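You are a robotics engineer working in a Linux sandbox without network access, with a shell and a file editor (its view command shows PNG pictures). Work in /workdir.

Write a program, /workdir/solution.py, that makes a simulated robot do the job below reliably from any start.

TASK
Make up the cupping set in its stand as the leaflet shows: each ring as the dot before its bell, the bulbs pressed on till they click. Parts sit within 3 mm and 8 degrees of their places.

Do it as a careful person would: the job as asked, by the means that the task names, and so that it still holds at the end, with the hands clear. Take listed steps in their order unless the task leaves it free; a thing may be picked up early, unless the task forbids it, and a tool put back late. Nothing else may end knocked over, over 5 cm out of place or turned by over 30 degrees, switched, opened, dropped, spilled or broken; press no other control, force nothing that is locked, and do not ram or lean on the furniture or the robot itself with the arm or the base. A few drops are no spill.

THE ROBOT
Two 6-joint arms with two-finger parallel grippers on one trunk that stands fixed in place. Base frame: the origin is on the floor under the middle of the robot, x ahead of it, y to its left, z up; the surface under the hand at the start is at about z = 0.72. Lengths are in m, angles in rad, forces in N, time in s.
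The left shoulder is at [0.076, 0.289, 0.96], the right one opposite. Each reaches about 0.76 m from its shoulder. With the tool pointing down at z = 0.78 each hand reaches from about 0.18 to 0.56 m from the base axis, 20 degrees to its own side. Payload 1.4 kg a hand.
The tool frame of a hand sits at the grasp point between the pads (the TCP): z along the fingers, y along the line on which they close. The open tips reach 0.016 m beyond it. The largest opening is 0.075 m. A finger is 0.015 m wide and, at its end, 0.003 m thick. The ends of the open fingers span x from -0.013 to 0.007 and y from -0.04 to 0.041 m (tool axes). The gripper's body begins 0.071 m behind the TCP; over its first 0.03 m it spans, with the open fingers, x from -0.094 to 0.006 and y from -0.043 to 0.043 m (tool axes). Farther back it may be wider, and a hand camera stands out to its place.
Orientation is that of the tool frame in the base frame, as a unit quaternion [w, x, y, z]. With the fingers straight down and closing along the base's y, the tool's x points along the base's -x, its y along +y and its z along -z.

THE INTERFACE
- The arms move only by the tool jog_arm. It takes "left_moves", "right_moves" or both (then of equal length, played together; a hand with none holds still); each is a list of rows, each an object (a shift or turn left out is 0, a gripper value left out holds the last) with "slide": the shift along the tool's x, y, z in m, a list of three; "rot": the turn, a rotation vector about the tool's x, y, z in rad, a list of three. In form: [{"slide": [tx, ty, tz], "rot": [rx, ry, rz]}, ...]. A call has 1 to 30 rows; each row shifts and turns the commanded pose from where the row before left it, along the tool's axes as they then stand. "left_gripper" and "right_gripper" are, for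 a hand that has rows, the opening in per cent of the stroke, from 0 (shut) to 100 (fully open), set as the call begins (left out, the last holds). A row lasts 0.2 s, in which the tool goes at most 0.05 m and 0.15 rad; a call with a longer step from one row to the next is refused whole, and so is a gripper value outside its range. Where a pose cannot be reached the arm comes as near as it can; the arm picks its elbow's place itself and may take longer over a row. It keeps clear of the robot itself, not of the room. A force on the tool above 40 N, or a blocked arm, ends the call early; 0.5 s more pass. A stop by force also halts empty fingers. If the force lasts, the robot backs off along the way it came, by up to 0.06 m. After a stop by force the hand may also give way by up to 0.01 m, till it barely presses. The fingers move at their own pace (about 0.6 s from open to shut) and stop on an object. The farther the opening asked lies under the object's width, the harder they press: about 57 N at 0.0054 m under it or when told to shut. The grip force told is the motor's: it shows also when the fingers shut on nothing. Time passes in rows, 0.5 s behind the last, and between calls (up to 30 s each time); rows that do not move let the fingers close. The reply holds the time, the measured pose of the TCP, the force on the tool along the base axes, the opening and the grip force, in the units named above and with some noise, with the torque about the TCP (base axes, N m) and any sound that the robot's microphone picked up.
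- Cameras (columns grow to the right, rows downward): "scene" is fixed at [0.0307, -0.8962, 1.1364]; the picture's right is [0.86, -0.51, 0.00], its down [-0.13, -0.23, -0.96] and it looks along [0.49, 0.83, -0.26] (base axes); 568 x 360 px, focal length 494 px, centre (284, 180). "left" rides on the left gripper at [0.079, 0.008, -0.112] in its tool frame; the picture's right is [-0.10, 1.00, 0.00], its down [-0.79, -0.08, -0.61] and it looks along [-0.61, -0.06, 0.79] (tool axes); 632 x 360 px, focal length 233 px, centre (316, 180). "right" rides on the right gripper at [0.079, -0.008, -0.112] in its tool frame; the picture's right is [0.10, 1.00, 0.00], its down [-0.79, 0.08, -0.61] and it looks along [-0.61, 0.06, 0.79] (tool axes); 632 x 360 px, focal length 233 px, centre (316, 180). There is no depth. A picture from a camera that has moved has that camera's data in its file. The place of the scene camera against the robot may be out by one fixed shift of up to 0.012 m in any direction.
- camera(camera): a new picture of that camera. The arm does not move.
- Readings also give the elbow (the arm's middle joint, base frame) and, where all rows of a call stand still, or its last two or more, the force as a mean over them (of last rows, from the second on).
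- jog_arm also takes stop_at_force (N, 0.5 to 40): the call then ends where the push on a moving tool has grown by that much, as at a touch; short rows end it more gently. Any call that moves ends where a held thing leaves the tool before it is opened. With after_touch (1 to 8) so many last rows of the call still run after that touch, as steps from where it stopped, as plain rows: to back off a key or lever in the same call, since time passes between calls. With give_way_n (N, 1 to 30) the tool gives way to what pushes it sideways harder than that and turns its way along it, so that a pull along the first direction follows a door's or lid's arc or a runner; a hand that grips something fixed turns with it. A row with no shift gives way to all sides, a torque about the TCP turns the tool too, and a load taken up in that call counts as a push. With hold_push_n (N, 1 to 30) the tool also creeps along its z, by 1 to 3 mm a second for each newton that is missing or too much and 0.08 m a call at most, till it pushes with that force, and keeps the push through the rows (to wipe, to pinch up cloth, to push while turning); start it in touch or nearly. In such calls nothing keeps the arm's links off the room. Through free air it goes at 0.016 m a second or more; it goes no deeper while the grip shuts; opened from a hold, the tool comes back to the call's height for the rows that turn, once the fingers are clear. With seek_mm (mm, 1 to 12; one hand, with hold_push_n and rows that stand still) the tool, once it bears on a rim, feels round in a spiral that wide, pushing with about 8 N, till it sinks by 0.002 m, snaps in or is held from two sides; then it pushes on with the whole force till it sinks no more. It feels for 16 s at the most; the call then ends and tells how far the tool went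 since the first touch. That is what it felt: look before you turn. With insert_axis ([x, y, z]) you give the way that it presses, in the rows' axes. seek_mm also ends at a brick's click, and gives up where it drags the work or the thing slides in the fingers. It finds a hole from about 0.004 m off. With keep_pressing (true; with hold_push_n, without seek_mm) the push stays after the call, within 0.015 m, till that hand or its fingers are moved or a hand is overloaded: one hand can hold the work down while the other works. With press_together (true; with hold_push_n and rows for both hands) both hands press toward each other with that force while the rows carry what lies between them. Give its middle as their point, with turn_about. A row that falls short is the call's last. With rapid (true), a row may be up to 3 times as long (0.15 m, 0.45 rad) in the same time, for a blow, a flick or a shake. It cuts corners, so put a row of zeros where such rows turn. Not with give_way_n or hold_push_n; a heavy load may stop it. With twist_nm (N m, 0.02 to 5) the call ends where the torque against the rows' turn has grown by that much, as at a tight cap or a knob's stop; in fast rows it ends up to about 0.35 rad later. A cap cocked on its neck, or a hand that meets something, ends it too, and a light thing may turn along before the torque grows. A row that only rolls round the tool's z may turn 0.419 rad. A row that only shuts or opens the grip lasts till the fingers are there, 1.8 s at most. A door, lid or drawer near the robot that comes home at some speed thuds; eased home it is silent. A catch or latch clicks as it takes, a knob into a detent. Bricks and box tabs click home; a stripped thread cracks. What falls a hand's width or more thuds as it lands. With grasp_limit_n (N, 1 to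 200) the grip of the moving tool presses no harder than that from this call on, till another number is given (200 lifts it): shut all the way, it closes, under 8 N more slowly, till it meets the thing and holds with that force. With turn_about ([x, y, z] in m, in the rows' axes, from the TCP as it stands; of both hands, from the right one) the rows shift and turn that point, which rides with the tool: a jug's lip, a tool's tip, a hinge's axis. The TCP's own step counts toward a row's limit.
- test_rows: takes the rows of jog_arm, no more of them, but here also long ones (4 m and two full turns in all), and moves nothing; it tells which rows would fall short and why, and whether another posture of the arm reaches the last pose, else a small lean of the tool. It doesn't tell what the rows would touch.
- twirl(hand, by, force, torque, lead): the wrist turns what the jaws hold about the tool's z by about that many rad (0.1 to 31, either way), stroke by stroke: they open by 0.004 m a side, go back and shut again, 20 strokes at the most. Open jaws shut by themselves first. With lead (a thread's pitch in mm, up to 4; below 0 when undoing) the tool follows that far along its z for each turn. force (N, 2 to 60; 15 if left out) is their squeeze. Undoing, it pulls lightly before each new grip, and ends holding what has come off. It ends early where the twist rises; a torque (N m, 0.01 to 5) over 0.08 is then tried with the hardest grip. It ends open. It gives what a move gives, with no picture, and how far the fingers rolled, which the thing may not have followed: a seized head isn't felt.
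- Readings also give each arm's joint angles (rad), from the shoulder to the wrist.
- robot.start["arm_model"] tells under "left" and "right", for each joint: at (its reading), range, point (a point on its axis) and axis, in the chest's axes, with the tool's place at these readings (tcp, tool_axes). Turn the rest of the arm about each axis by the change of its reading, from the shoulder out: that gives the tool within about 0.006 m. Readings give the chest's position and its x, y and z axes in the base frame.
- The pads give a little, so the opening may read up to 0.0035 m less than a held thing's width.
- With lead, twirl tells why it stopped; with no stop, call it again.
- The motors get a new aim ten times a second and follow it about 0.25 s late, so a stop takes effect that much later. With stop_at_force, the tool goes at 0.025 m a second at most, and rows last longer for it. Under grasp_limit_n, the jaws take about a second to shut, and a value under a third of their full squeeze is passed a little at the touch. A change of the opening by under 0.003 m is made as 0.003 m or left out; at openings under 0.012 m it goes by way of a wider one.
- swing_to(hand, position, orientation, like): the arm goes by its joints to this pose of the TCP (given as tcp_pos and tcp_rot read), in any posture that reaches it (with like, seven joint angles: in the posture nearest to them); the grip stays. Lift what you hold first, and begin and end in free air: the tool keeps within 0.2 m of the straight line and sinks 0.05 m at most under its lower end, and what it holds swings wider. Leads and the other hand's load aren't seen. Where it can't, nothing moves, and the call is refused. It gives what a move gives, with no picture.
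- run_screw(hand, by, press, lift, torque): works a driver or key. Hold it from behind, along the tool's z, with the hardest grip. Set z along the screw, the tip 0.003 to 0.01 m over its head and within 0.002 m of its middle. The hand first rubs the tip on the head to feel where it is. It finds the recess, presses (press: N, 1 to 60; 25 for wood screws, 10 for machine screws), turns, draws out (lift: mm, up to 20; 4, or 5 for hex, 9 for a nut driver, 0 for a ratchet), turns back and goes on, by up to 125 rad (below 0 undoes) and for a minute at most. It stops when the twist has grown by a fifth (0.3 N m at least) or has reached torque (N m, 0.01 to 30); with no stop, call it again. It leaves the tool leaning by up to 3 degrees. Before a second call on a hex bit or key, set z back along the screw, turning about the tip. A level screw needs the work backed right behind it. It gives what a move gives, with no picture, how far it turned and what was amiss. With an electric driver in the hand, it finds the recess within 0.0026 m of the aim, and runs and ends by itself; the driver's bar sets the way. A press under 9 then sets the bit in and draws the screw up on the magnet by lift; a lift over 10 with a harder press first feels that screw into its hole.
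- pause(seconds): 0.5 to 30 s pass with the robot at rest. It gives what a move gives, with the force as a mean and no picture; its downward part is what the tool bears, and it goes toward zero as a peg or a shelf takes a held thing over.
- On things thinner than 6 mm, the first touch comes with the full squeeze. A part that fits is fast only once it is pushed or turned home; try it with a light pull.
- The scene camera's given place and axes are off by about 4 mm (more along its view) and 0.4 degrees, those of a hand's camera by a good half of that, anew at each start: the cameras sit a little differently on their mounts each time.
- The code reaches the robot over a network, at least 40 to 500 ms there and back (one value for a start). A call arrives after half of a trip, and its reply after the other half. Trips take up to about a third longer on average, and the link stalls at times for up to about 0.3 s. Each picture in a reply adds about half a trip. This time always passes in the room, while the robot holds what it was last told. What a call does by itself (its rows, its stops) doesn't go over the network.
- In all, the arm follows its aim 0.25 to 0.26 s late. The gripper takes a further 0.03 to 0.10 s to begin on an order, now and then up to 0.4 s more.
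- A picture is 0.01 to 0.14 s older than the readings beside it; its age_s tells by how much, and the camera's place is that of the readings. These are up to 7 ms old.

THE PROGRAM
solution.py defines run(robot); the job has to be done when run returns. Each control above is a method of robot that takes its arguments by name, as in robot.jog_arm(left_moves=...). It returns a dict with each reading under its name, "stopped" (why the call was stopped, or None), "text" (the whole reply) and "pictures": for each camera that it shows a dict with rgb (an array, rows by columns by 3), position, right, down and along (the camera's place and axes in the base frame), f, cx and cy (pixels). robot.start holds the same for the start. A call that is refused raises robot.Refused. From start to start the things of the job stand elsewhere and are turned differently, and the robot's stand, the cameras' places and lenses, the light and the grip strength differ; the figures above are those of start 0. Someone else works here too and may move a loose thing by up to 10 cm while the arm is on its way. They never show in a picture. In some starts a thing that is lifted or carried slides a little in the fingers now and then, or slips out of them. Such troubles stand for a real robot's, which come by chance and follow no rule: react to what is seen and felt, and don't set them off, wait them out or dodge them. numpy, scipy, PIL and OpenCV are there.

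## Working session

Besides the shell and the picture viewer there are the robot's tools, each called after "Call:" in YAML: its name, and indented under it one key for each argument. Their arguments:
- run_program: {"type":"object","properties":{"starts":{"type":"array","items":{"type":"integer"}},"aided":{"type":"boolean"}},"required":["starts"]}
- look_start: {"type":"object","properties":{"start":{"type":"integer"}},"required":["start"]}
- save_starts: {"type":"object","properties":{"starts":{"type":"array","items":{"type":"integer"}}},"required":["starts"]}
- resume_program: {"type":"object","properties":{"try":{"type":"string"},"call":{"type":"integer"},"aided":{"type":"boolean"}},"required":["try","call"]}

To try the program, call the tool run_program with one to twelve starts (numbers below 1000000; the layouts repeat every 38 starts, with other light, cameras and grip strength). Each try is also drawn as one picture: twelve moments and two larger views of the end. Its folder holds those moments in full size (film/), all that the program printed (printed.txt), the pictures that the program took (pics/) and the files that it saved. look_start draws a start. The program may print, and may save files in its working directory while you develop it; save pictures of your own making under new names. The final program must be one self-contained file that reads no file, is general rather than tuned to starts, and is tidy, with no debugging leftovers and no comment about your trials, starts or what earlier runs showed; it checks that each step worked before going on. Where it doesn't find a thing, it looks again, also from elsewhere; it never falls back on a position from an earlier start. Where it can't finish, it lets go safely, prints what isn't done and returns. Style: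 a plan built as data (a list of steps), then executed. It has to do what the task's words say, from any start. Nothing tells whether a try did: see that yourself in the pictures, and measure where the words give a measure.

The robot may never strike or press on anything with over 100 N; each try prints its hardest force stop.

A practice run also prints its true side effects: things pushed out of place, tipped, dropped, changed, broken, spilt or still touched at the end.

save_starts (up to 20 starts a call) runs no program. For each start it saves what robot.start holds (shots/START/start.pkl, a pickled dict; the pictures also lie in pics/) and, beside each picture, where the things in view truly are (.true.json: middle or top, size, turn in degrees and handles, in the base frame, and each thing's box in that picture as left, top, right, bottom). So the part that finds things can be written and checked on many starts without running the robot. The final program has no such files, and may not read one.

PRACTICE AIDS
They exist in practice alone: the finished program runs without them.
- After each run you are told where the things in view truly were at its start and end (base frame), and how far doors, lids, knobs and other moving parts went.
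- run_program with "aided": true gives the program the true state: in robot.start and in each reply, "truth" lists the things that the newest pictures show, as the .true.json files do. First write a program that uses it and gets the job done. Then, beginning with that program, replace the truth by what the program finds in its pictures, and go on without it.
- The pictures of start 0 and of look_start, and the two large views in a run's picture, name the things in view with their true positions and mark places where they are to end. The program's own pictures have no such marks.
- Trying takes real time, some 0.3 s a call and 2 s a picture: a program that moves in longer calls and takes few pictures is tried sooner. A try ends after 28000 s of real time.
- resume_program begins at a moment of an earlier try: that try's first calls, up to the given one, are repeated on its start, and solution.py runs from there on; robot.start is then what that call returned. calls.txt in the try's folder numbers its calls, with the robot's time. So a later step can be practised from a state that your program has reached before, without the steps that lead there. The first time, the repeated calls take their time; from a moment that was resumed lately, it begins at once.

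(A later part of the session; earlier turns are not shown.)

```bash
cd /workdir && cat src/f_plan.py src/c_parts.py
```

```text
# ---------------------------------------------------------------- room for the hand

SOCKET, SOCKET_Z = (.101, .123, .179, .201), BOARD_Z + .012


class World:
    def __init__(self, parts):
        self.stand = np.eye(4)
        self.parts = parts
        self.mishaps = []  # arms, and poses of their fingers at which something went wrong

    def but(self, *parts):
        """A copy without these parts."""
        world = copy.copy(self)
        world.parts = [p for p in self.parts if p.pose is not None and p not in parts]
        return world

    def where(self, place):
        return self.stand @ place.pose if place.depth else place.pose

    def floor_distance(self, points):
        return np.minimum.reduce([points[..., 2] - TABLE_Z, box_distance(BOARD, BOARD_Z, points),
                                  box_distance(SOCKET, SOCKET_Z, points),
                                  box_distance(STAND, STAND_Z, in_frame(self.stand, points))])

    def thing_distance(self, points):
        gaps = np.minimum.reduce([(points - LEAFLET_FOOT) @ LEAFLET_FACE] + [box_distance(*b, points) for b in BYSTANDERS])
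        for part in self.but().parts:
            near = np.all(abs(points - part.middle()) < .085, -1)
            gaps[near] = np.minimum(gaps[near], part.shape.distance(part.pose, points[near]))
        return gaps

    def room(self, tools, balls):
        """The least gap between the balls of a hand at these poses and anything else.

        The heights of the table, board and stand are known so well that the fingertips may come nearer to them."""
        points, radii = carry(tools, balls[0]), balls[1]
        floor = self.floor_distance(points) - radii
        floor = np.where(radii < .005, floor * 4, floor)
        return np.minimum(floor, self.thing_distance(points) - radii).min(-1)

    def room_at(self, arm, q, balls):
        """The room that the balls of a hand and its wrist have at these joint angles."""
        return np.minimum(self.room(arm.tool_at(q), balls), self.room(arm.wrist_at(q), wrist_balls()))


# ---------------------------------------------------------------- choosing how to take a part

SPINS = pose(turn(2, np.arange(0, 360, 7.5) * DEG))
TILTS = np.arange(-105, 106, 5) * DEG
DEPTHS = (.004, .009, .0125)  # of the grip along the fingers, beyond the TCP
FINGER_GAP = .006
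LEAST_ROOM = -.002  # the balls stand out from the hand by about that much
LIFT = .035
HARDEST_PUSH = 38
MOST_GIVE = .24  # how far the command may lie from the tool before the arm counts as blocked
TIP, BEYOND = 7 * DEG, .004  # how a part lands at a hole
AWKWARD = 3.5  # from this cost on, a detour is looked for


@dataclass(eq=False)
class Hold:
    """A way to hold a part: the pose of the fingers and the point between them in its frame, and their opening."""
    tool: np.ndarray
    grip: np.ndarray
    width: float
    cost: float = 0.0


@dataclass(eq=False)
class Transfer:
    part: Part
    place: Place
    arm: Arm
    hold: Hold
    take: np.ndarray  # poses of the fingers
    leave: np.ndarray
    cost: float


def opening_for(world, tool, width):
    """How far to open the fingers round a part, so that they stay clear of it and of its neighbours."""
    gaps = np.linspace(.003, FINGER_GAP, 4)
    gap = max(gaps, key=lambda gap: min(gap, world.room(tool, hand_balls(width + 2 * gap))) + .1 * gap)
    return min(width + 2 * gap, FULL_OPENING)


@functools.cache
def holds_of(shape, to_fit):
    """The ways to hold a part; with `to_fit`, only those in which it can be fitted to its place."""
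    holds = []
    for grip, tilt in itertools.product(shape.grips, TILTS):
        if to_fit and not grip.firm or abs(grip.skew) == 90 and tilt:
            continue
        point, width = UP * grip.height / 1000, 2 * grip.radius / 1000
        tools = pose(turn(0, grip.skew * DEG), point) @ tool_pose((0, 0, 0), 0, tilt) @ pose(p=-np.outer(DEPTHS, UP))
        points, radii = hand_balls(width + .003)
        free = np.flatnonzero((shape.distance(np.eye(4), carry(tools, points)) - radii).min(1) > .0007)
        holds += [Hold(tools[k], point, width, grip.cost + 60 * DEPTHS[k]) for k in free]
    return holds


def towards_camera(tools):
    """The level direction in the plane of the fingers that points to the camera's side."""
    return np.cross(UP, unit(tools[..., :3, 1] * (1, 1, 0)))


def tipped(tools, foot, beyond):
    """The fingers' poses turned about a part's foot, so that its low edge is on the camera's side, and moved away."""
    back = towards_camera(tools)
    R = Rotation.from_rotvec(TIP * np.cross(UP, back)).as_matrix()
    return pose(R, foot - R @ foot - beyond * back) @ tools


def reach(world, arm, place, holds, wanted=None, pressing=False):
    """For each hold of a part in this place, the best pose of the fingers and what it costs (inf: none)."""
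    P = world.where(place)
    tools = P @ SPINS @ np.array([h.tool for h in holds])[:, None]
    costs = np.full(tools.shape[:2], np.inf)
    which = np.nonzero((tools[..., 2, 2] < -.1) & (True if wanted is None else wanted[:, None]))
    q = arm.joints_for(tools[which])
    slack = arm.slack(q)
    which, q, slack = tuple(w[slack > .02] for w in which), q[slack > .02], slack[slack > .02]
    if not len(q):
        return tools[:, 0], costs[:, 0]
    on_way = [shifted(tools[which], UP * rise) for rise in (0, .015, LIFT)]
    if place.hole:
        on_way.append(shifted(tipped(tools[which], P[:3, 3], BEYOND), UP * (place.depth + .002)))
    for poses in on_way[2:]:
        slack = np.minimum(slack, arm.slack(arm.joints_for(poses)) + .01)
    cost = np.zeros(len(q))
    if pressing:
        command = arm.leaning(q, -HARDEST_PUSH * UP)
        slack = np.minimum(slack, arm.slack(command) + .01)
        cost += 40 * np.maximum(0, norm(forward(command)[:, :3, 3] - forward(q)[:, :3, 3]) - MOST_GIVE + .03)
    for T in (T for other, T in world.mishaps if other is arm):
        cost += 2 * np.exp(-np.sum(((tools[which] - T) / (.5, .5, .5, .04)) ** 2, (1, 2)))
    widths, room = np.array([h.width for h in holds])[which[0]], world.room(arm.wrist_at(q), wrist_balls())
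    for width, poses in itertools.product(set(widths), on_way):
        chosen = (widths == width) & (slack > .02) & (room > LEAST_ROOM)
        room[chosen] = np.minimum(room[chosen], world.room(poses[chosen], hand_balls(width + 2 * FINGER_GAP)))
    lean = angle_between(tools[which][:, :3, 2], -UP)
    cost += np.maximum(0, 1 - room / .012) ** 2 * 3 + 800 * np.maximum(0, .002 - room)
    cost += np.maximum(0, 1 - slack / .15) ** 2 * 2 + 4 * np.maximum(0, -.6 - q[:, 2])
    if place.depth and not pressing:
        cost += 50 * np.maximum(0, STAND_Z + GRAZING - (tools[which] @ arm.hand_eye)[:, 2, 3])
    cost += lean ** 2 + .3 * q[:, 4] ** 2 + .1 * q[:, 5] ** 2
    costs[which] = np.where((slack > .02) & (room > LEAST_ROOM), cost, np.inf)
    best = np.arange(len(holds)), np.argmin(costs, 1)
    return tools[best], costs[best]


def transfers(world, arms, part, places):
    """The best way to bring the part to each of the places in one go."""
    holds, world = holds_of(part.shape, all(place.depth for place in places)), world.but(part)
    options = [[] for _ in places]
    for arm in arms:
        takes, take_costs = reach(world, arm, Place(part.pose), holds)
        for place, found in zip(places, options):
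            leaves, costs = reach(world, arm, place, holds, np.isfinite(take_costs))
            costs = costs + take_costs + [h.cost for h in holds]
            k = np.argmin(costs)
            found.append(Transfer(part, place, arm, holds[k], takes[k], leaves[k], costs[k]))
    return [min(found, key=lambda t: t.cost) for found in options]


def pressing_move(world, arms, part):
    """The best way to hold a part that sits in its place, to press it home."""
    holds, options = holds_of(part.shape, True), []
    for arm in arms:
        tools, costs = reach(world.but(part), arm, part.place, holds, pressing=True)
        options += [Transfer(part, part.place, arm, h, T, T, cost + h.cost) for h, T, cost in zip(holds, tools, costs)]
    return min(options, key=lambda t: t.cost)


def free_places(world, shape, R, near, count):
    """Some flat and roomy places on the ground for a part turned by R."""
    spots = level_grid((-.24, .07, -.22, .221), .02).reshape(-1, 3)
    spots[:, 2] = ground(spots, world.stand)
    flat = level_around(spots, .035 if R[2, 2] < .9 else shape.radius + .008, world.stand)
    lifted = spots + .02 * UP
    room = np.minimum(world.thing_distance(lifted), box_distance(STAND, 1, in_frame(world.stand, lifted)))
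    costs = np.where(flat & (room > shape.radius + .02), norm(spots - near) - 4 * np.minimum(room, .07), np.inf)
    places = []
    while len(places) < count and np.isfinite(costs.min()):
        spot = spots[np.argmin(costs)]
        places.append(Place(resting_pose(shape, spot, R, world.stand)))
        costs[norm(spots - spot) < .08] = np.inf
    return places


def stops_for(world, part):
    """Places on the ground to shift a part to: upright, and if it lies on its side, also lying and turned."""
    world = world.but(part)
    stops = free_places(world, part.shape, np.eye(3), part.middle(), 8)
    if part.pose[2, 2] < .5 and not part.shape.bore:
        for yaw in np.arange(0, 360, 60) * DEG:
            stops += free_places(world, part.shape, turn(2, yaw) @ part.pose[:3, :3], part.middle(), 3)
    return stops


def detour(world, later, arms, part, place):
    """The best way to a place by way of the ground: its first leg, and the cost of both.

    The second leg is made in the world as it is `later`."""
    best = None, np.inf
    for first in sorted(transfers(world, arms, part, stops_for(world, part)), key=lambda t: t.cost):
        if first.cost + .5 < best[1]:
            cost = first.cost + transfers(later.but(part), arms, Part(part.shape, first.place.pose), [place])[0].cost
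            best = min(best, (first, cost), key=lambda b: b[1])
    return best


def easier_move(world, arms, direct):
    """A move to make instead of an awkward one: the part by way of the ground, or a neighbour out of the way."""
    part, options = direct.part, [(direct, direct.cost - 1)]
    options.append(detour(world, world, arms, part, direct.place))
    for other in world.but(part).parts:
        if not other.place and norm(other.middle() - part.middle()) < .2:
            then = transfers(world.but(other), arms, part, [direct.place])[0].cost
            if then < direct.cost - 2:
                stops = [stop for stop in stops_for(world, other) if norm(stop.pose[:3, 3] - part.middle()) > .1]
                options += [(t, t.cost + then) for t in transfers(world, arms, other, stops)]
    return min(options, key=lambda o: o[1])[0]


def raised(arm, q, height):
    """Joint angles with the fingers near where q has them, but at least at this height."""
    T = arm.tool_at(q)
    outward = unit((T[:3, 3] - arm.base[:3, 3]) * (1, 1, 0))
    leans, pulls = (a.ravel() for a in np.meshgrid(np.arange(0, 50, 5) * DEG, np.arange(0, .08, .01)))
    turns = Rotation.from_rotvec(np.outer(leans, np.cross(outward, UP))).as_matrix()
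    options = arm.joints_for(pose(turns @ T[:3, :3], T[:3, 3] + UP * max(0, height - T[2, 3]) - np.outer(pulls, outward)))
    costs = np.where(arm.slack(options) > .03, leans + 10 * pulls, np.inf)
    return options[np.argmin(costs)] if np.isfinite(costs.min()) else q


def joint_path(waypoints):
    path = [waypoints[0]]
    for a, b in zip(waypoints, waypoints[1:]):
        path.extend(np.linspace(a, b, int(abs(b - a).max() / .06) + 2)[1:])


def route(world, arm, goal, balls):
    """Joint angles that lead from where the arm is to `goal`, no higher than the things between need."""
    best = None
    for height in (0, .80, .84, .87, .90, .93, .97):
        path = joint_path([arm.q, raised(arm, arm.q, height), raised(arm, goal, height), goal])
        tools = arm.tool_at(path)
        from_ends = np.minimum(norm(tools[:, :3, 3] - tools[0, :3, 3]), norm(tools[:, :3, 3] - tools[-1, :3, 3]))
        room = world.room_at(arm, path, balls)
        spare = (room - np.minimum(.02, min(room[0], room[-1]) - .002 + .25 * from_ends)).min()
        if best is None or spare > best[0]:
            best = spare, path
        if spare >= 0:
            break
    return best[1]


def viewpoint(world, arm, point, seen_from=(), lowest=0.0):
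    """Joint angles from which the hand's camera sees the point well, and not as it did from `seen_from`."""
    outward = point - arm.base[:3, 3]
    grid = np.meshgrid(np.arange(-75, 76, 15) * DEG, np.arange(-25, 56, 8) * DEG, (.17, .2, .23, .26, .3, .34))
    sideways, tilts, distances = (a.ravel() for a in grid)
    tools = tool_pose((0, 0, 0), np.arctan2(outward[1], outward[0]) + sideways, tilts)
    sight = tools[:, :3, :3] @ unit(np.array([-.33, 0, 1]))
    tools = shifted(tools, point - distances[:, None] * sight - tools[:, :3, :3] @ arm.hand_eye[:3, 3])
    q, balls = arm.joints_for(tools), hand_balls(FULL_OPENING)
    costs = 6 * distances + (angle_between(sight, -UP) - .35) ** 2 + .15 * sideways ** 2
    between = point - sight[:, None] * np.arange(.06, .15, .015)[:, None]
    costs += 100 * np.maximum(0, .012 - world.thing_distance(between).min(1))
    for place in seen_from:
        costs += 2 * np.maximum(0, 1 - angle_between(sight, point - place) / .6)
    usable = (arm.slack(q) > .05) & (carry(tools, balls[0])[..., 2].min(1) > lowest)
    usable[usable] = world.room_at(arm, q[usable], balls) > .02
    return q[usable][np.argmin(costs[usable])] if usable.any() else None


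# ---------------------------------------------------------------- the parts
# Every part is a body of revolution. Its frame sits in the middle of its foot, with z along its axis.

@dataclass
class Grip:
    """Where the fingers may take a part, in mm, and by how many degrees they close off square to its axis."""
    height: float
    radius: float
    cost: float = 0
    skew: float = 0
    firm: bool = True  # enough to fit it to its place, and not only to shift it on the ground


@dataclass(eq=False)
class Shape:
    name: str
    look: str
    pieces: list  # convex pieces, each a list of (height, radius) in mm
    grips: list
    squeeze: float  # N
    give: float = .004  # by how much the opening may read less than its width
    rests: tuple = (90,)  # the tilts at which it can lie on level ground, in degrees
    swing: float = 30  # by how many degrees it may turn in the fingers between two looks
    bore: float = 0.0  # radius of a hole right through it
    blank: tuple = ()  # ranges of height that don't have its look

    def __post_init__(self):
        self.pieces = [np.array(p, float) / 1000 for p in self.pieces]
        self.skins = [(p[:, None, 1:] * circle(40) + p[:, None, :1] * UP).reshape(-1, 3) for p in self.pieces]
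        self.skin = np.vstack(self.skins)
        self.profile = np.vstack(self.pieces)
        self.height, self.radius = self.profile.max(0)
        solid = np.zeros((600, 400), np.uint8)  # half millimetres, from 0.1 m under the foot
        for p in self.pieces:
            corners = np.vstack([(p[0, 0], 0), p, (p[-1, 0], 0)])[:, ::-1] * 2000 + (0, 200)
            cv2.fillPoly(solid, [corners.round().astype(np.int32)], 1)
        outer, inner = (cv2.distanceTransform(m, cv2.DIST_L2, 5) for m in (1 - solid, solid))
        self.distances = (outer - np.maximum(inner - 1, 0)) / 2000

    def distance(self, P, points):
        local = in_frame(P, points)
        rows = np.clip(local[..., 2] * 2000 + 200.5, 0, 599).astype(int)
        return self.distances[rows, np.minimum(np.hypot(local[..., 0], local[..., 1]) * 2000 + .5, 399).astype(int)]

    def balls(self):
        z = np.arange(.002, self.height, .006)
        return z[:, None] * UP, np.interp(z, *self.profile[np.argsort(self.profile[:, 0], kind="stable")].T)


def bell(name, radius):
    r = radius * 1000
    dome = [(22 + 20 * np.sin(a), 7.7 + (r - 7.7) * np.cos(a)) for a in np.arange(0, 91, 15) * DEG]
    return Shape(name + " bell", "glass", [[(0, r)] + dome, [(40, 7.7), (51, 7.7)], [(51, 6), (62, 6)]],
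                 [Grip(15, r), Grip(52, 7.7, 1, firm=False)], 35, rests=tuple(range(90, 125)), blank=((.0015, .006),))


def ring(colour):
    return Shape(colour + " ring", colour, [[(0, 12.3), (10, 12.3)]], [Grip(5, 12.3), Grip(6.7, 12.3, .9)], 5, bore=.0083)


BOTTLE = Shape("oil bottle", "brown", [[(0, 14), (2.5, 16), (57, 16), (63, 13), (68, 9)], [(68, 10.7), (86, 10.7)]],
               [Grip(77, 10.7), Grip(48, 16)], 35, blank=((.012, .050), (.067, .1)))
MUSHROOM = Shape("mushroom", "jade", [[(0, 6.5), (34, 6.5)], [(33, 10), (36, 17), (39, 18.8), (44, 16.6), (48, 11), (50, 4)]],
                 [Grip(39, 18.8), Grip(24, 6.5, 2, firm=False)] + [Grip(39, 17.7, 2, skew, firm=False) for skew in (-20, 20)],
                 50, rests=(73,))
BULB = Shape("bulb", "pink", [[(0, 10.5), (15, 10.5)],
                              [(29 - 18 * np.cos(a), 18 * np.sin(a)) for a in np.arange(30, 181, 15) * DEG]],
             [Grip(29, 18)] + [Grip(23.5, 23.5, 2, skew, firm=False) for skew in (-90, 90)], 20,
             give=.012, rests=(75, 113), swing=5)
BELLS = [bell(name, r) for name, r in zip(("tiny", "small", "medium", "large"), BELL_RADII)]
RINGS = [ring(colour) for colour in ("yellow", "green", "blue", "purple")]


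@dataclass(eq=False)
class Place:
    """Where a part's foot is to go: on the ground, or `depth` into or onto something on the stand, in its frame."""
    pose: np.ndarray
    depth: float = 0.0
    hole: bool = False


@dataclass(eq=False)
class Part:
    shape: Shape
    pose: np.ndarray = None  # None while it is lost
    place: Place = None  # None while it is loose
    clicked: bool = False

    def middle(self):
        return self.pose[:3, 3] + self.pose[:3, 2] * self.shape.height / 2

    def overlaps(self, other):
        """Whether its middle lies in the other part, unless it is a ring round that part's neck."""
        threaded = self.shape.bore and other.shape in BELLS and in_frame(other.pose, self.middle())[2] > .04
        return not threaded and other.shape.distance(other.pose, self.middle()) < .005
```

```bash
cd /workdir && ls runs | tail -5; ls runs/034*/ runs/034*/film; grep -n -E "SETBACK|=====| at |shut" runs/034*/out.txt | cut -c1-220 | head -50; cat pm.py; cat src/d_hand.py
```

```text
033_start126
033_start127
033_start128
033_start129
034_start128
runs/034_start128/:
calls.txt
film
film.png
log.pkl
out.txt
pics
printed.txt
solution.py

runs/034_start128/film:
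00_0s.png
01_42s.png
02_74s.png
03_147s.png
04_226s.png
05_307s.png
06_444s.png
07_584s.png
08_861s.png
09_1188s.png
10_1331s.png
11_1512s.png
7:30 246s   stock mushroom at [125.5  87.5  22. ] t73 err [1.5 0.5 0. ] true t73 0.56
8:30 246s   stock tiny bell at [-15.9 177.4  39. ] t0 err [0.1 0.4 0. ] true t0 0.64
9:30 246s   stock small bell at [ 139.9 -105.3   39. ] t0 err [ 0.9 -0.3  0. ] true t0 0.72
10:30 246s   stock medium bell at [  45.5 -200.4   39. ] t0 err [ 0.5 -0.4  0. ] true t0 0.68
11:30 246s   stock large bell at [ -31.9 -200.5   39. ] t0 err [ 0.1 -0.5  0. ] true t0 0.69
12:30 246s   stock yellow ring at [-154.1  279.3    5. ] t0 err [-0.1  1.3  0. ] true t0 0.79
13:30 246s   stock green ring at [-157.  -201.2   10.5] t31 err [-1.  -0.2  0.5] true t30 0.81
14:30 246s   stock blue ring at [-233.4  -93.6    5. ] t0 err [-0.4  0.4  0. ] true t0 0.81
15:30 246s   stock purple ring at [-154.3   19.7   11.4] t38 err [-0.3  0.7  0.4] true t36 0.88
16:30 246s   stock bulb at [ -88.2 -238.3   23.9] t70 err [-0.2 -0.3  0.9] true t71 0.85
17:30 246s   stock bulb at [-211.7   64.9   16.4] t75 err [-0.7 -0.1  0.4] true t75 0.79
18:30 246s   stock bulb at [-108.2 -145.1   31.5] t0 err [-0.2 -0.1  0.5] true t0 0.78
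19:30 246s   stock bulb at [-195.2  196.2   16.6] t75 err [-0.2  0.2  0.6] true t75 0.73
20:30 246s ===== mushroom left grip 24 36/-44 26/-30 to [-218.8  -43.9] cost 6.1 cpu 26
22:33 279s refit mushroom at [125.7  86.   21.9] t73 err [ 1.7 -1.  -0.1] true t73 52/100 0.57 1.0 
24:37 291s refit mushroom at [125.5  87.1  21.9] t73 err [ 1.5  0.1 -0.1] true t73 56/100 0.63 0.7 
26:40 294s refit mushroom at [125.8  87.6  22. ] t73 err [-8.2  2.6 -2. ] true t79 42/100 0.09 0.6 
27:40 294s SETBACK the mushroom isn't where it was
30:69 369s   stock mushroom at [126.8  86.9  21.9] t73 err [ 0.8  0.9 -0.1] true t73 0.49
31:69 369s   stock tiny bell at [-15.8 177.7  39. ] t0 err [0.2 0.7 0. ] true t0 0.68
32:69 369s   stock small bell at [ 139.4 -104.9   39. ] t0 err [0.4 0.1 0. ] true t0 0.71
33:69 369s   stock medium bell at [  45.  -200.5   39. ] t0 err [ 0.  -0.5  0. ] true t0 0.69
34:69 369s   stock large bell at [ -32.6 -200.6   39. ] t0 err [-0.6 -0.6  0. ] true t0 0.67
35:69 369s   stock yellow ring at [-154.7  279.1    5. ] t0 err [-0.7  1.1  0. ] true t0 0.76
36:69 369s   stock green ring at [-157.1 -200.9   10.1] t29 err [-1.1  0.1  0.1] true t30 0.82
37:69 369s   stock blue ring at [-233.5  -93.3    5. ] t0 err [-0.5  0.7 -0. ] true t0 0.76
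38:69 369s   stock purple ring at [-154.5   19.8   11.2] t36 err [-0.5  0.8  0.2] true t36 0.85
39:69 369s   stock bulb at [-108.4 -145.2   31.5] t0 err [-0.4 -0.2  0.5] true t0 0.80
40:69 369s   stock bulb at [ -89.1 -238.4   24. ] t71 err [-1.1 -0.4  1. ] true t71 0.79
41:69 369s   stock bulb at [-195.5  196.1   16.6] t75 err [-0.5  0.1  0.6] true t75 0.78
42:69 369s   stock bulb at [-212.    64.4   16.6] t75 err [-1.  -0.6  0.6] true t75 0.73
43:69 369s placed oil bottle at [43.2 70.5 57.8] t0 err [ 0.2  0.5 -1.2] true t0 74/74 0.75 1.4 
44:69 369s ===== mushroom left grip 24 33/-57 24/-33 to [-219.3  -43.9] cost 8.2 cpu 52
45:72 403s refit mushroom at [127.4  86.5  21.8] t73 err [ 1.4  0.5 -0.2] true t73 55/100 0.56 1.0 
46:76 415s refit mushroom at [126.8  86.8  21.9] t73 err [ 0.8  0.8 -0.1] true t73 57/100 0.65 0.6 
47:79 418s refit mushroom at [127.1  86.4  21.9] t73 err [-9.9  0.4 -0.1] true t74 41/100 0.07 0.7 
48:79 418s SETBACK the mushroom isn't where it was
51:107 491s   stock mushroom at [129.5  86.8  21.9] t73 err [ 0.5  0.8 -0.1] true t73 0.52
52:107 491s   stock tiny bell at [-15.8 177.6  39. ] t0 err [0.2 0.6 0. ] true t0 0.67
53:107 491s   stock small bell at [ 139.6 -105.6   39. ] t0 err [ 0.6 -0.6  0. ] true t0 0.66
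54:107 491s   stock medium bell at [  45.6 -200.8   39. ] t0 err [ 0.6 -0.8  0. ] true t0 0.68
55:107 491s   stock large bell at [ -31.8 -200.8   39. ] t0 err [ 0.2 -0.8  0. ] true t0 0.67
56:107 491s   stock yellow ring at [-154.8  279.1    5. ] t0 err [-0.8  1.1  0. ] true t0 0.75
57:107 491s   stock green ring at [-157.1 -201.    10.2] t29 err [-1.1  0.   0.2] true t30 0.84
58:107 491s   stock blue ring at [-233.4  -93.6    5. ] t0 err [-0.4  0.4  0. ] true t0 0.73
59:107 491s   stock purple ring at [-154.6   19.5   11.2] t36 err [-0.6  0.5  0.2] true t36 0.84
60:107 491s   stock bulb at [ -88.1 -238.5   23.6] t70 err [-0.1 -0.5  0.6] true t71 0.83
61:107 491s   stock bulb at [-195.6  195.9   16.6] t75 err [-0.6 -0.1  0.6] true t75 0.82
62:107 491s   stock bulb at [-212.    64.    16.7] t75 err [-1.  -1.   0.7] true t75 0.75
63:107 491s   stock bulb at [-108.2 -145.2   31.5] t0 err [-0.2 -0.2  0.5] true t0 0.73
"""pm.py RUN from to [cols scale] : montage of the pictures of the camera calls in this range"""
import sys,glob,subprocess
run=sys.argv[1];a,b=map(int,sys.argv[2:4]);cols=sys.argv[4] if len(sys.argv)>4 else '2';sc=sys.argv[5] if len(sys.argv)>5 else '1'
calls=[int(l.split()[0]) for l in open(f'runs/{run}/calls.txt') if 'camera' in l]
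pics=sorted([p for p in glob.glob(f'runs/{run}/pics/*.png') if '/000_' not in p],key=lambda p:int(p.split('/')[-1].split('_')[0]))
print(len(calls),len(pics))
sel=[(c,p) for c,p in zip(calls,pics) if a<=c<=b];print([(c,p.split('/')[-1]) for c,p in sel])
subprocess.run(['python','mont.py','tmp/a.png',cols,sc]+[p for _,p in sel])
# ---------------------------------------------------------------- the hand

FULL_OPENING = .075
FINGER_FRONT = .0058
# A finger from its tip to its root, in the tool frame: z, thickness, x of its back edge.
FINGER = np.array([(15.5, 2.6, -4.8), (8, 4, -11.8), (0, 5.4, -18.6), (-10, 7.1, -24.7), (-20, 11, -31.2),
                   (-30, 15.2, -37.8), (-42, 22, -60), (-52, 29, -88), (-64, 36, -92)]) / 1000


def hand_outline(width):
    """Convex pieces of the hand, as its own camera sees them."""
    pieces = [np.array(list(itertools.product((-.094, .007), (-.05, .05), (-.06, -.10))))]
    for s, ends in itertools.product((-1, 1), (FINGER[:4], FINGER[3:6], FINGER[5:])):
        corners = [(x, y, z) for z, thick, back in ends
                   for x, y in ((FINGER_FRONT, 0), (FINGER_FRONT, thick), (back, 0), (back, .0025))]
        pieces.append((np.array(corners) + (0, width / 2, 0)) * (1, s, 1))
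    return pieces


def hand_balls(width):
    """Balls that cover the hand: their middles in the tool frame, and their radii."""
    finger = []
    for z in np.array([15.5, 11, 5, -3, -12, -21, -30, -41, -52, -62]) / 1000:
        thick, back = (np.interp(-z, -FINGER[:, 0], FINGER[:, k]) for k in (1, 2))
        inset = min(thick / 2, .007) if z < .015 else 0
        for x in np.linspace(FINGER_FRONT - inset, back + inset, 3 if z > -.035 else 5):
            across = {inset, thick - inset} if x > back / 2 else {inset}
            finger += [(x, width / 2 + y, z, inset) for y in across]
    body = [(x, y, -.078, .014) for x in np.linspace(-.084, -.004, 4) for y in (-.034, -.011, .011, .034)]
    body += [(-.044, 0, z, .034) for z in (-.115, -.145, -.175)] + [(-.08, 0, -.097, .014)]
    body += [(x, 0, -.122, .012) for x in (0, .02, .04, .06)] + [(.0873, y, -.1227, .017) for y in (-.012, 0, .012)]
    balls = np.vstack([finger, np.array(finger) * (1, -1, 1, 1), body])
    return balls[:, :3], balls[:, 3]


def wrist_balls():
    """Balls that cover the wrist and the motor that stands out from it, with the last two joints straight."""
    motor = [(x, y, z - .1664, .015) for x in (-.097, -.123) for y, z, _ in .019 * circle(8)]
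    balls = np.array(motor + [(-.105, 0, -.19, .028), (-.044, 0, -.205, .036), (-.044, 0, -.24, .042)])
    return balls[:, :3], balls[:, 3]


def finger_edges(width):
    """Points on the outline of the open fingers, with the directions along it and out of it."""
    z, thick, back = FINGER[:6].T
    outer, inner = np.c_[0 * z + FINGER_FRONT, thick, z], np.c_[back, 0 * z, z]
    tip = np.array([(FINGER_FRONT, 0, z[0])])
    found = []
    for line, out in ((outer, (0, 1, 0)), (np.vstack([tip, inner]), (0, -1, 0)), (np.vstack([tip, outer[:1]]), UP)):
        for s, (a, b), share in itertools.product((-1, 1), zip(line, line[1:]), (.125, .375, .625, .875)):
            found.append(np.array([a + share * (b - a) + (0, width / 2, 0), unit(b - a), out]) * (1, s, 1))
    return np.swapaxes(found, 0, 1)


def fit_fingers(sightings, mount):
    """The camera's pose in the frame of the fingers, from (view, width) of the empty, open hand."""
    x = np.zeros(6)
    for reach in (10, 7, 4, 3, 2):
        camera, edges = from_twist(x) @ mount, []
        for view, width in sightings:
            points, along, out = finger_edges(width)
            pixels, normals = view.across(points, along, out, camera)
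            light = view.rgb.max(2)
            values = view.profiles(light, pixels, normals, reach)
            dark = values[:, :-4]
            offsets, roughly = strongest((values[:, 4:] - dark) / (dark + 40) * (dark < 130), reach, .3)
            pixels = pixels + offsets[:, None] * normals
            values = view.profiles(light, pixels, normals, 2)
            offsets, found = strongest(values[:, 4:] - values[:, :-4], 2, 25)
            edges.append(np.hstack([points, normals, pixels + offsets[:, None] * normals])[roughly & found])
        points, normals, seen = np.split(np.vstack(edges), (3, 5), 1)
        x, _, _ = robust_fit(lambda v: np.sum((view.project(points, from_twist(v) @ mount) - seen) * normals, 1),
                             x, np.diag(np.repeat([.0023, .004], 3) ** -2), reach / 3, 2)
    return from_twist(x) @ mount


def settled_pose(shape, P, sight, tool, grip, width):
    """A part's pose once the fingers have shut on it. They centre it, and squash a bulb and swing it aside a little."""
    P = shifted(P, -tool[:3, 1] * in_frame(tool, carry(P, grip[None])[0])[1])
    if shape is not BULB:
        return P
    squashed = tool @ np.diag([1, min(1, (width + .002) / (2 * shape.radius)), 1, 1]) @ inv(tool) @ P
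    lever = P[:3, 2] * shape.height / 2 - P[:3, :3] @ grip
    axes = (tool[:3, :3] * (.09, .008, .09)).T
    turns = np.hstack([np.cross(axes, lever), axes])
    spread = np.diag(np.repeat([.0004, .005], 3) ** 2) + turns.T @ turns
    return fit_part(shape, squashed, [sight], inv(spread), (.003, .003, .002, .0015))[0] @ inv(squashed) @ P


def neck_shows(view, P):
    """Whether nothing stands before the neck of a bulb at this pose."""
    front = unit((view.camera[:3, 3] - P[:3, 3]) * (1, 1, 0))
    patch = (.003 * circle(8) + (0, .006, BULB.profile[0, 1])) @ np.array([np.cross(UP, front), UP, front])
    return view.sample(evidence(view, BULB.look), view.project(P[:3, 3] + patch)).mean() > 0


def grain(view):
    """The strength and the direction of the edge at each pixel. Its angle is doubled, so either side may be darker."""
    if "grain" not in view.maps:
        logs = np.log(view.rgb + 15)
        x, y = (cv2.Sobel(logs, cv2.CV_32F, *order) / 8 for order in ((1, 0), (0, 1)))
        directions = np.stack([x * x - y * y, 2 * x * y], -1).sum(2)
        view.maps["grain"] = directions / ((x * x + y * y).sum(2)[..., None] + .04 ** 2)
    return view.maps["grain"]


def marks_on(shape, P, view, hidden):
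    """Edges that the view shows on a part: rows of a point in the part's frame and the grain there."""
    corners = view.project(carry(P, shape.skin))
    pixels = np.argwhere((hidden == 0) & (norm(grain(view)) > .3))[:, ::-1] + .5
    pixels = pixels[np.all((pixels > corners.min(0) - 2) & (pixels < corners.max(0) + 2), 1)]
    rays = unit(np.c_[(pixels - view.centre) / view.f, np.ones(len(pixels))]) @ view.camera[:3, :3].T
    eye = view.camera[:3, 3]
    points = eye + rays[:, None] * (norm(Part(shape, P).middle() - eye) + np.arange(-.05, .05, .001))[:, None]
    gaps = np.maximum(shape.distance(P, points), 0)
    points = points[np.arange(len(gaps)), np.argmin(gaps, 1)]
    marks = np.c_[in_frame(P, points), view.sample(grain(view), pixels)][gaps.min(1) < .0012]
    return marks[::len(marks) // 300 + 1]


def slipped_pose(shape, P, marks, view, hidden, pivot, axis, ways):
    """The pose of a held part by its marks. It may have slid one of these ways, and turned about the pads' axis."""
    lengths = np.r_[0, np.arange(.002, .0151, .001)]
    slides = (unit(ways - np.outer(ways @ axis, axis))[:, None] * lengths[:, None]).reshape(-1, 3)
    marks = marks[view.open_at(view.project(carry(P, marks[:, :3])), hidden)]
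    options = []
    for angle in np.arange(-shape.swing, shape.swing + 1, 2.5):
        turned = moved(P, pivot, np.r_[0, 0, 0, axis * angle * DEG])
        seen = view.sample(grain(view), view.project(carry(turned, marks[:, :3]) + slides[:, None]))
        likeness = np.sum(seen * marks[:, 3:], (1, 2)) / (np.sum(marks[:, 3:] ** 2) + 30)
        scores = likeness - 5 * norm(slides) - .003 * abs(angle) - .04 * (norm(slides) + abs(angle) > 0)
        options.append((shifted(turned, slides[np.argmax(scores)]), scores.max()))
    return max(options, key=lambda option: option[1])[0]
```

```bash
cd /workdir && ls runs/034_start128/pics | sed -n 28,48p; sed -n 21,29p runs/034_start128/out.txt | cut -c1-250; grep -n "" runs/034_start128/calls.txt | sed -n 60,100p | cut -c1-200; cat y6.py
```

```text
122_right.png
124_right.json
124_right.png
128_left.json
128_left.png
133_left.json
133_left.png
136_left.json
136_left.png
142_left.json
142_left.png
144_left.json
144_left.png
146_left.json
146_left.png
148_left.json
148_left.png
151_left.json
151_left.png
153_left.json
153_left.png
33 279s   stand now [-0.3 -0.2] 0.1
33 279s refit mushroom at [125.7  86.   21.9] t73 err [ 1.7 -1.  -0.1] true t73 52/100 0.57 1.0 
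37 291s   stand now [ 4.5 -0.6] 0.1
37 291s refit mushroom at [125.5  87.1  21.9] t73 err [ 1.5  0.1 -0.1] true t73 56/100 0.63 0.7 
40 294s   stand now [ 5.3 -0.7] -0.2
40 294s refit mushroom at [125.8  87.6  22. ] t73 err [-8.2  2.6 -2. ] true t79 42/100 0.09 0.6 
40 294s SETBACK the mushroom isn't where it was
45 307s   stand now [-0.6  0.1] 0.0
69 369s   stand now [-0.   0.1] 0.3
60:60 142.3 s camera
61:61 144.6 s jog_arm
62:62 144.7 s camera
63:63 147.2 s jog_arm
64:64 148.6 s jog_arm
65:65 150.0 s jog_arm
66:66 150.1 s camera
67:67 151.4 s jog_arm
68:68 163.7 s jog_arm
69:69 168.9 s jog_arm
70:70 169.0 s camera
71:71 170.1 s jog_arm
72:72 173.8 s jog_arm
73:73 174.1 s camera
74:74 179.9 s jog_arm
75:75 180.0 s camera
76:76 184.6 s jog_arm
77:77 184.7 s camera
78:78 187.8 s jog_arm
79:79 187.8 s camera
80:80 193.8 s jog_arm
81:81 193.9 s camera
82:82 200.2 s jog_arm
83:83 200.3 s camera
84:84 204.8 s jog_arm
85:85 204.9 s camera
86:86 209.6 s jog_arm
87:87 213.8 s jog_arm
88:88 213.9 s camera
89:89 220.5 s jog_arm
90:90 220.6 s camera
91:91 225.9 s jog_arm
92:92 226.0 s camera
93:93 229.3 s jog_arm
94:94 229.4 s camera
95:95 235.3 s jog_arm
96:96 235.4 s camera
97:97 241.7 s jog_arm
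98:98 241.8 s camera
99:99 246.4 s jog_arm
100:100 246.5 s camera
from rp import *
from main import *
W,V=replay('033_start128',lambda c:c<=110)
SH={s.name:s for s in [BOTTLE,MUSHROOM,BULB]+BELLS+RINGS}
w=W.world;w.parts=[Part(SH[n],P) for n,P in pickle.load(open('tmp/states128.pkl','rb'))[0]]
arm=W.arms[0];m=w.parts[1];plan=make_plan(RINGS)
f,c=detour(w,w,W.arms,m,plan[1].place)
def rep(tag,T,q):
    for name,TT,(pts,r) in (('hand',T,hand_balls(.047)),('wrist',arm.wrist_at(q),wrist_balls())):
        P=carry(TT,pts)
        for what,d in (('floor',w.floor_distance(P)),('leaf',(P-LEAFLET_FOOT)@LEAFLET_FACE),('bottle',BOTTLE.distance(w.parts[0].pose,P))):
            k=np.argmin(d-r);print(tag,name,what,'%.1f'%((d-r)[k]*1000),pts[k]*1000,P[k]*1000)
    print(tag,'axes',T[:3,:3].T.ravel()*10,'joints',[ (arm.base@F)[:3,3]*1000 for F in chain(q)][2:5])
rep('goal',f.take,arm.joints_for(f.take))
for v in V[-2:]: rep(v.call,v.tool,v.q)
```

View /workdir/runs/034_start128/film.png

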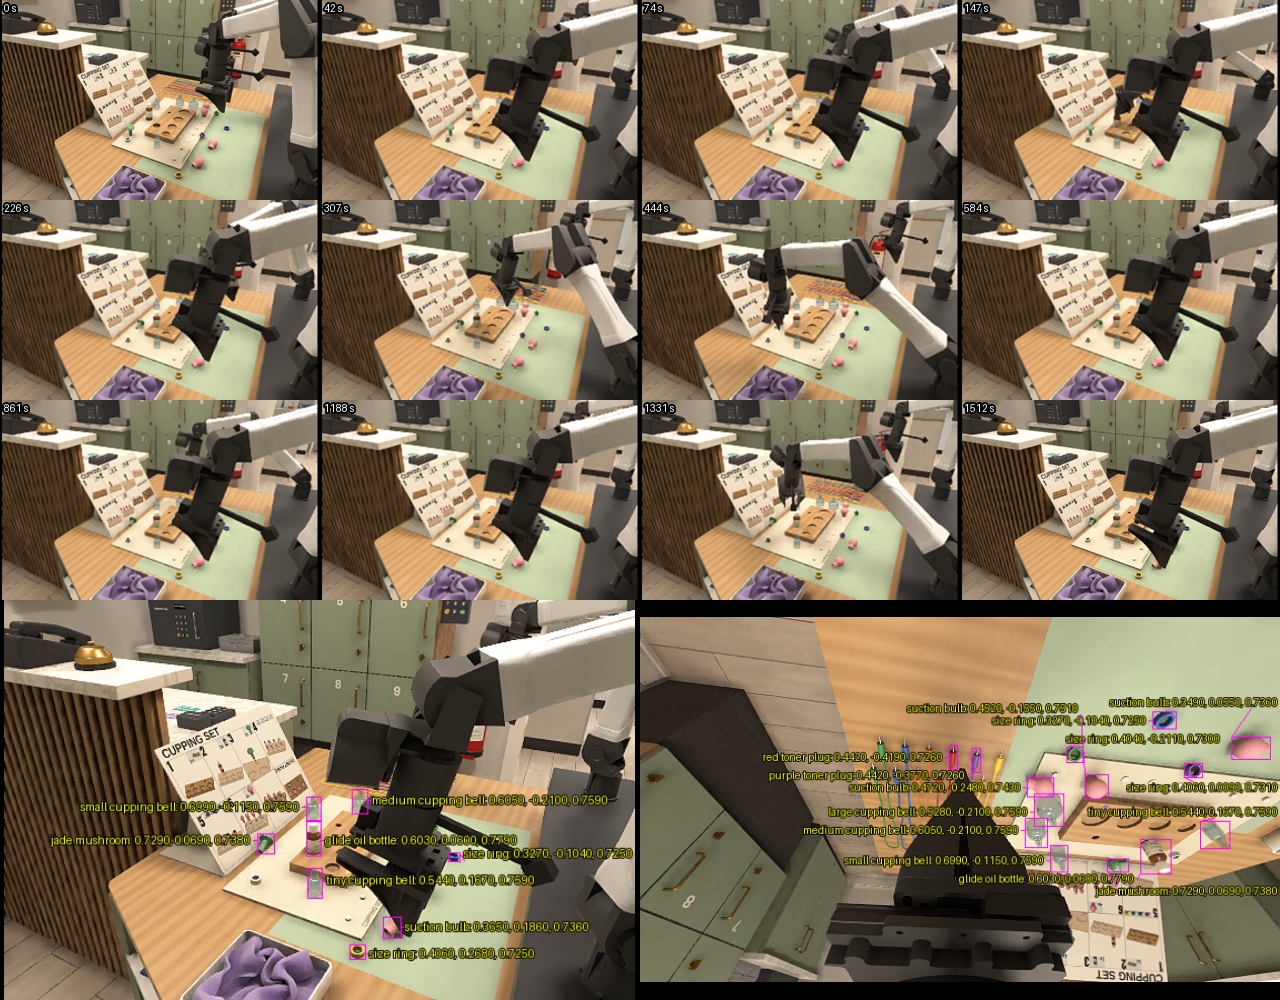

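```bash
cd /workdir && sed -n 101,116p runs/034_start128/calls.txt; ls runs/034_start128/pics | grep png | sort -n | head -30 | tr '\n' ' '; cat mont.py
```

```text
101 274.0 s jog_arm
102 279.2 s jog_arm
103 279.3 s camera
104 286.2 s jog_arm
105 290.0 s jog_arm
106 291.2 s jog_arm
107 291.3 s camera
108 292.5 s jog_arm
109 293.7 s jog_arm
110 293.8 s camera
111 295.3 s jog_arm
112 297.5 s jog_arm
113 304.2 s jog_arm
114 307.0 s jog_arm
115 307.1 s camera
116 312.1 s jog_arm
088_left.png 092_left.png 094_left.png 097_left.png 099_left.png 101_left.png 104_left.png 106_left.png 110_right.png 112_right.png 115_right.png 117_right.png 119_right.png 122_right.png 124_right.png 128_left.png 133_left.png 136_left.png 142_left.png 144_left.png 146_left.png 148_left.png 151_left.png 153_left.png 156_right.png 159_right.png 161_right.png 163_right.png 167_right.png 169_right.png import sys,cv2,numpy as np
out=sys.argv[1]; n=int(sys.argv[2]); s=float(sys.argv[3]); fs=sys.argv[4:]
ims=[]
for f in fs:
    im=cv2.imread(f); c=np.zeros((360,632,3),np.uint8); 
    if im.shape[0]!=360 or im.shape[1]>632: k=min(360/im.shape[0],632/im.shape[1]); im=cv2.resize(im,None,fx=k,fy=k,interpolation=cv2.INTER_AREA)
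    c[:im.shape[0],:im.shape[1]]=im[:360,:632]
    c=cv2.resize(c,None,fx=s,fy=s,interpolation=cv2.INTER_CUBIC if s>1 else cv2.INTER_AREA)
    cv2.putText(c,'/'.join(f.split('/')[-3:]).replace('pics/','').replace('.png',''),(3,14),0,0.5,(0,255,255),1); ims.append(c)
while len(ims)%n: ims.append(ims[0]*0)
cv2.imwrite(out,np.vstack([np.hstack(ims[i:i+n]) for i in range(0,len(ims),n)]))
```

```bash
cd /workdir && python mont.py tmp/a.png 2 1 runs/034_start128/pics/128_left.png runs/034_start128/pics/133_left.png runs/034_start128/pics/136_left.png runs/034_start128/film/06_444s.png
```

```text
(no output)
```

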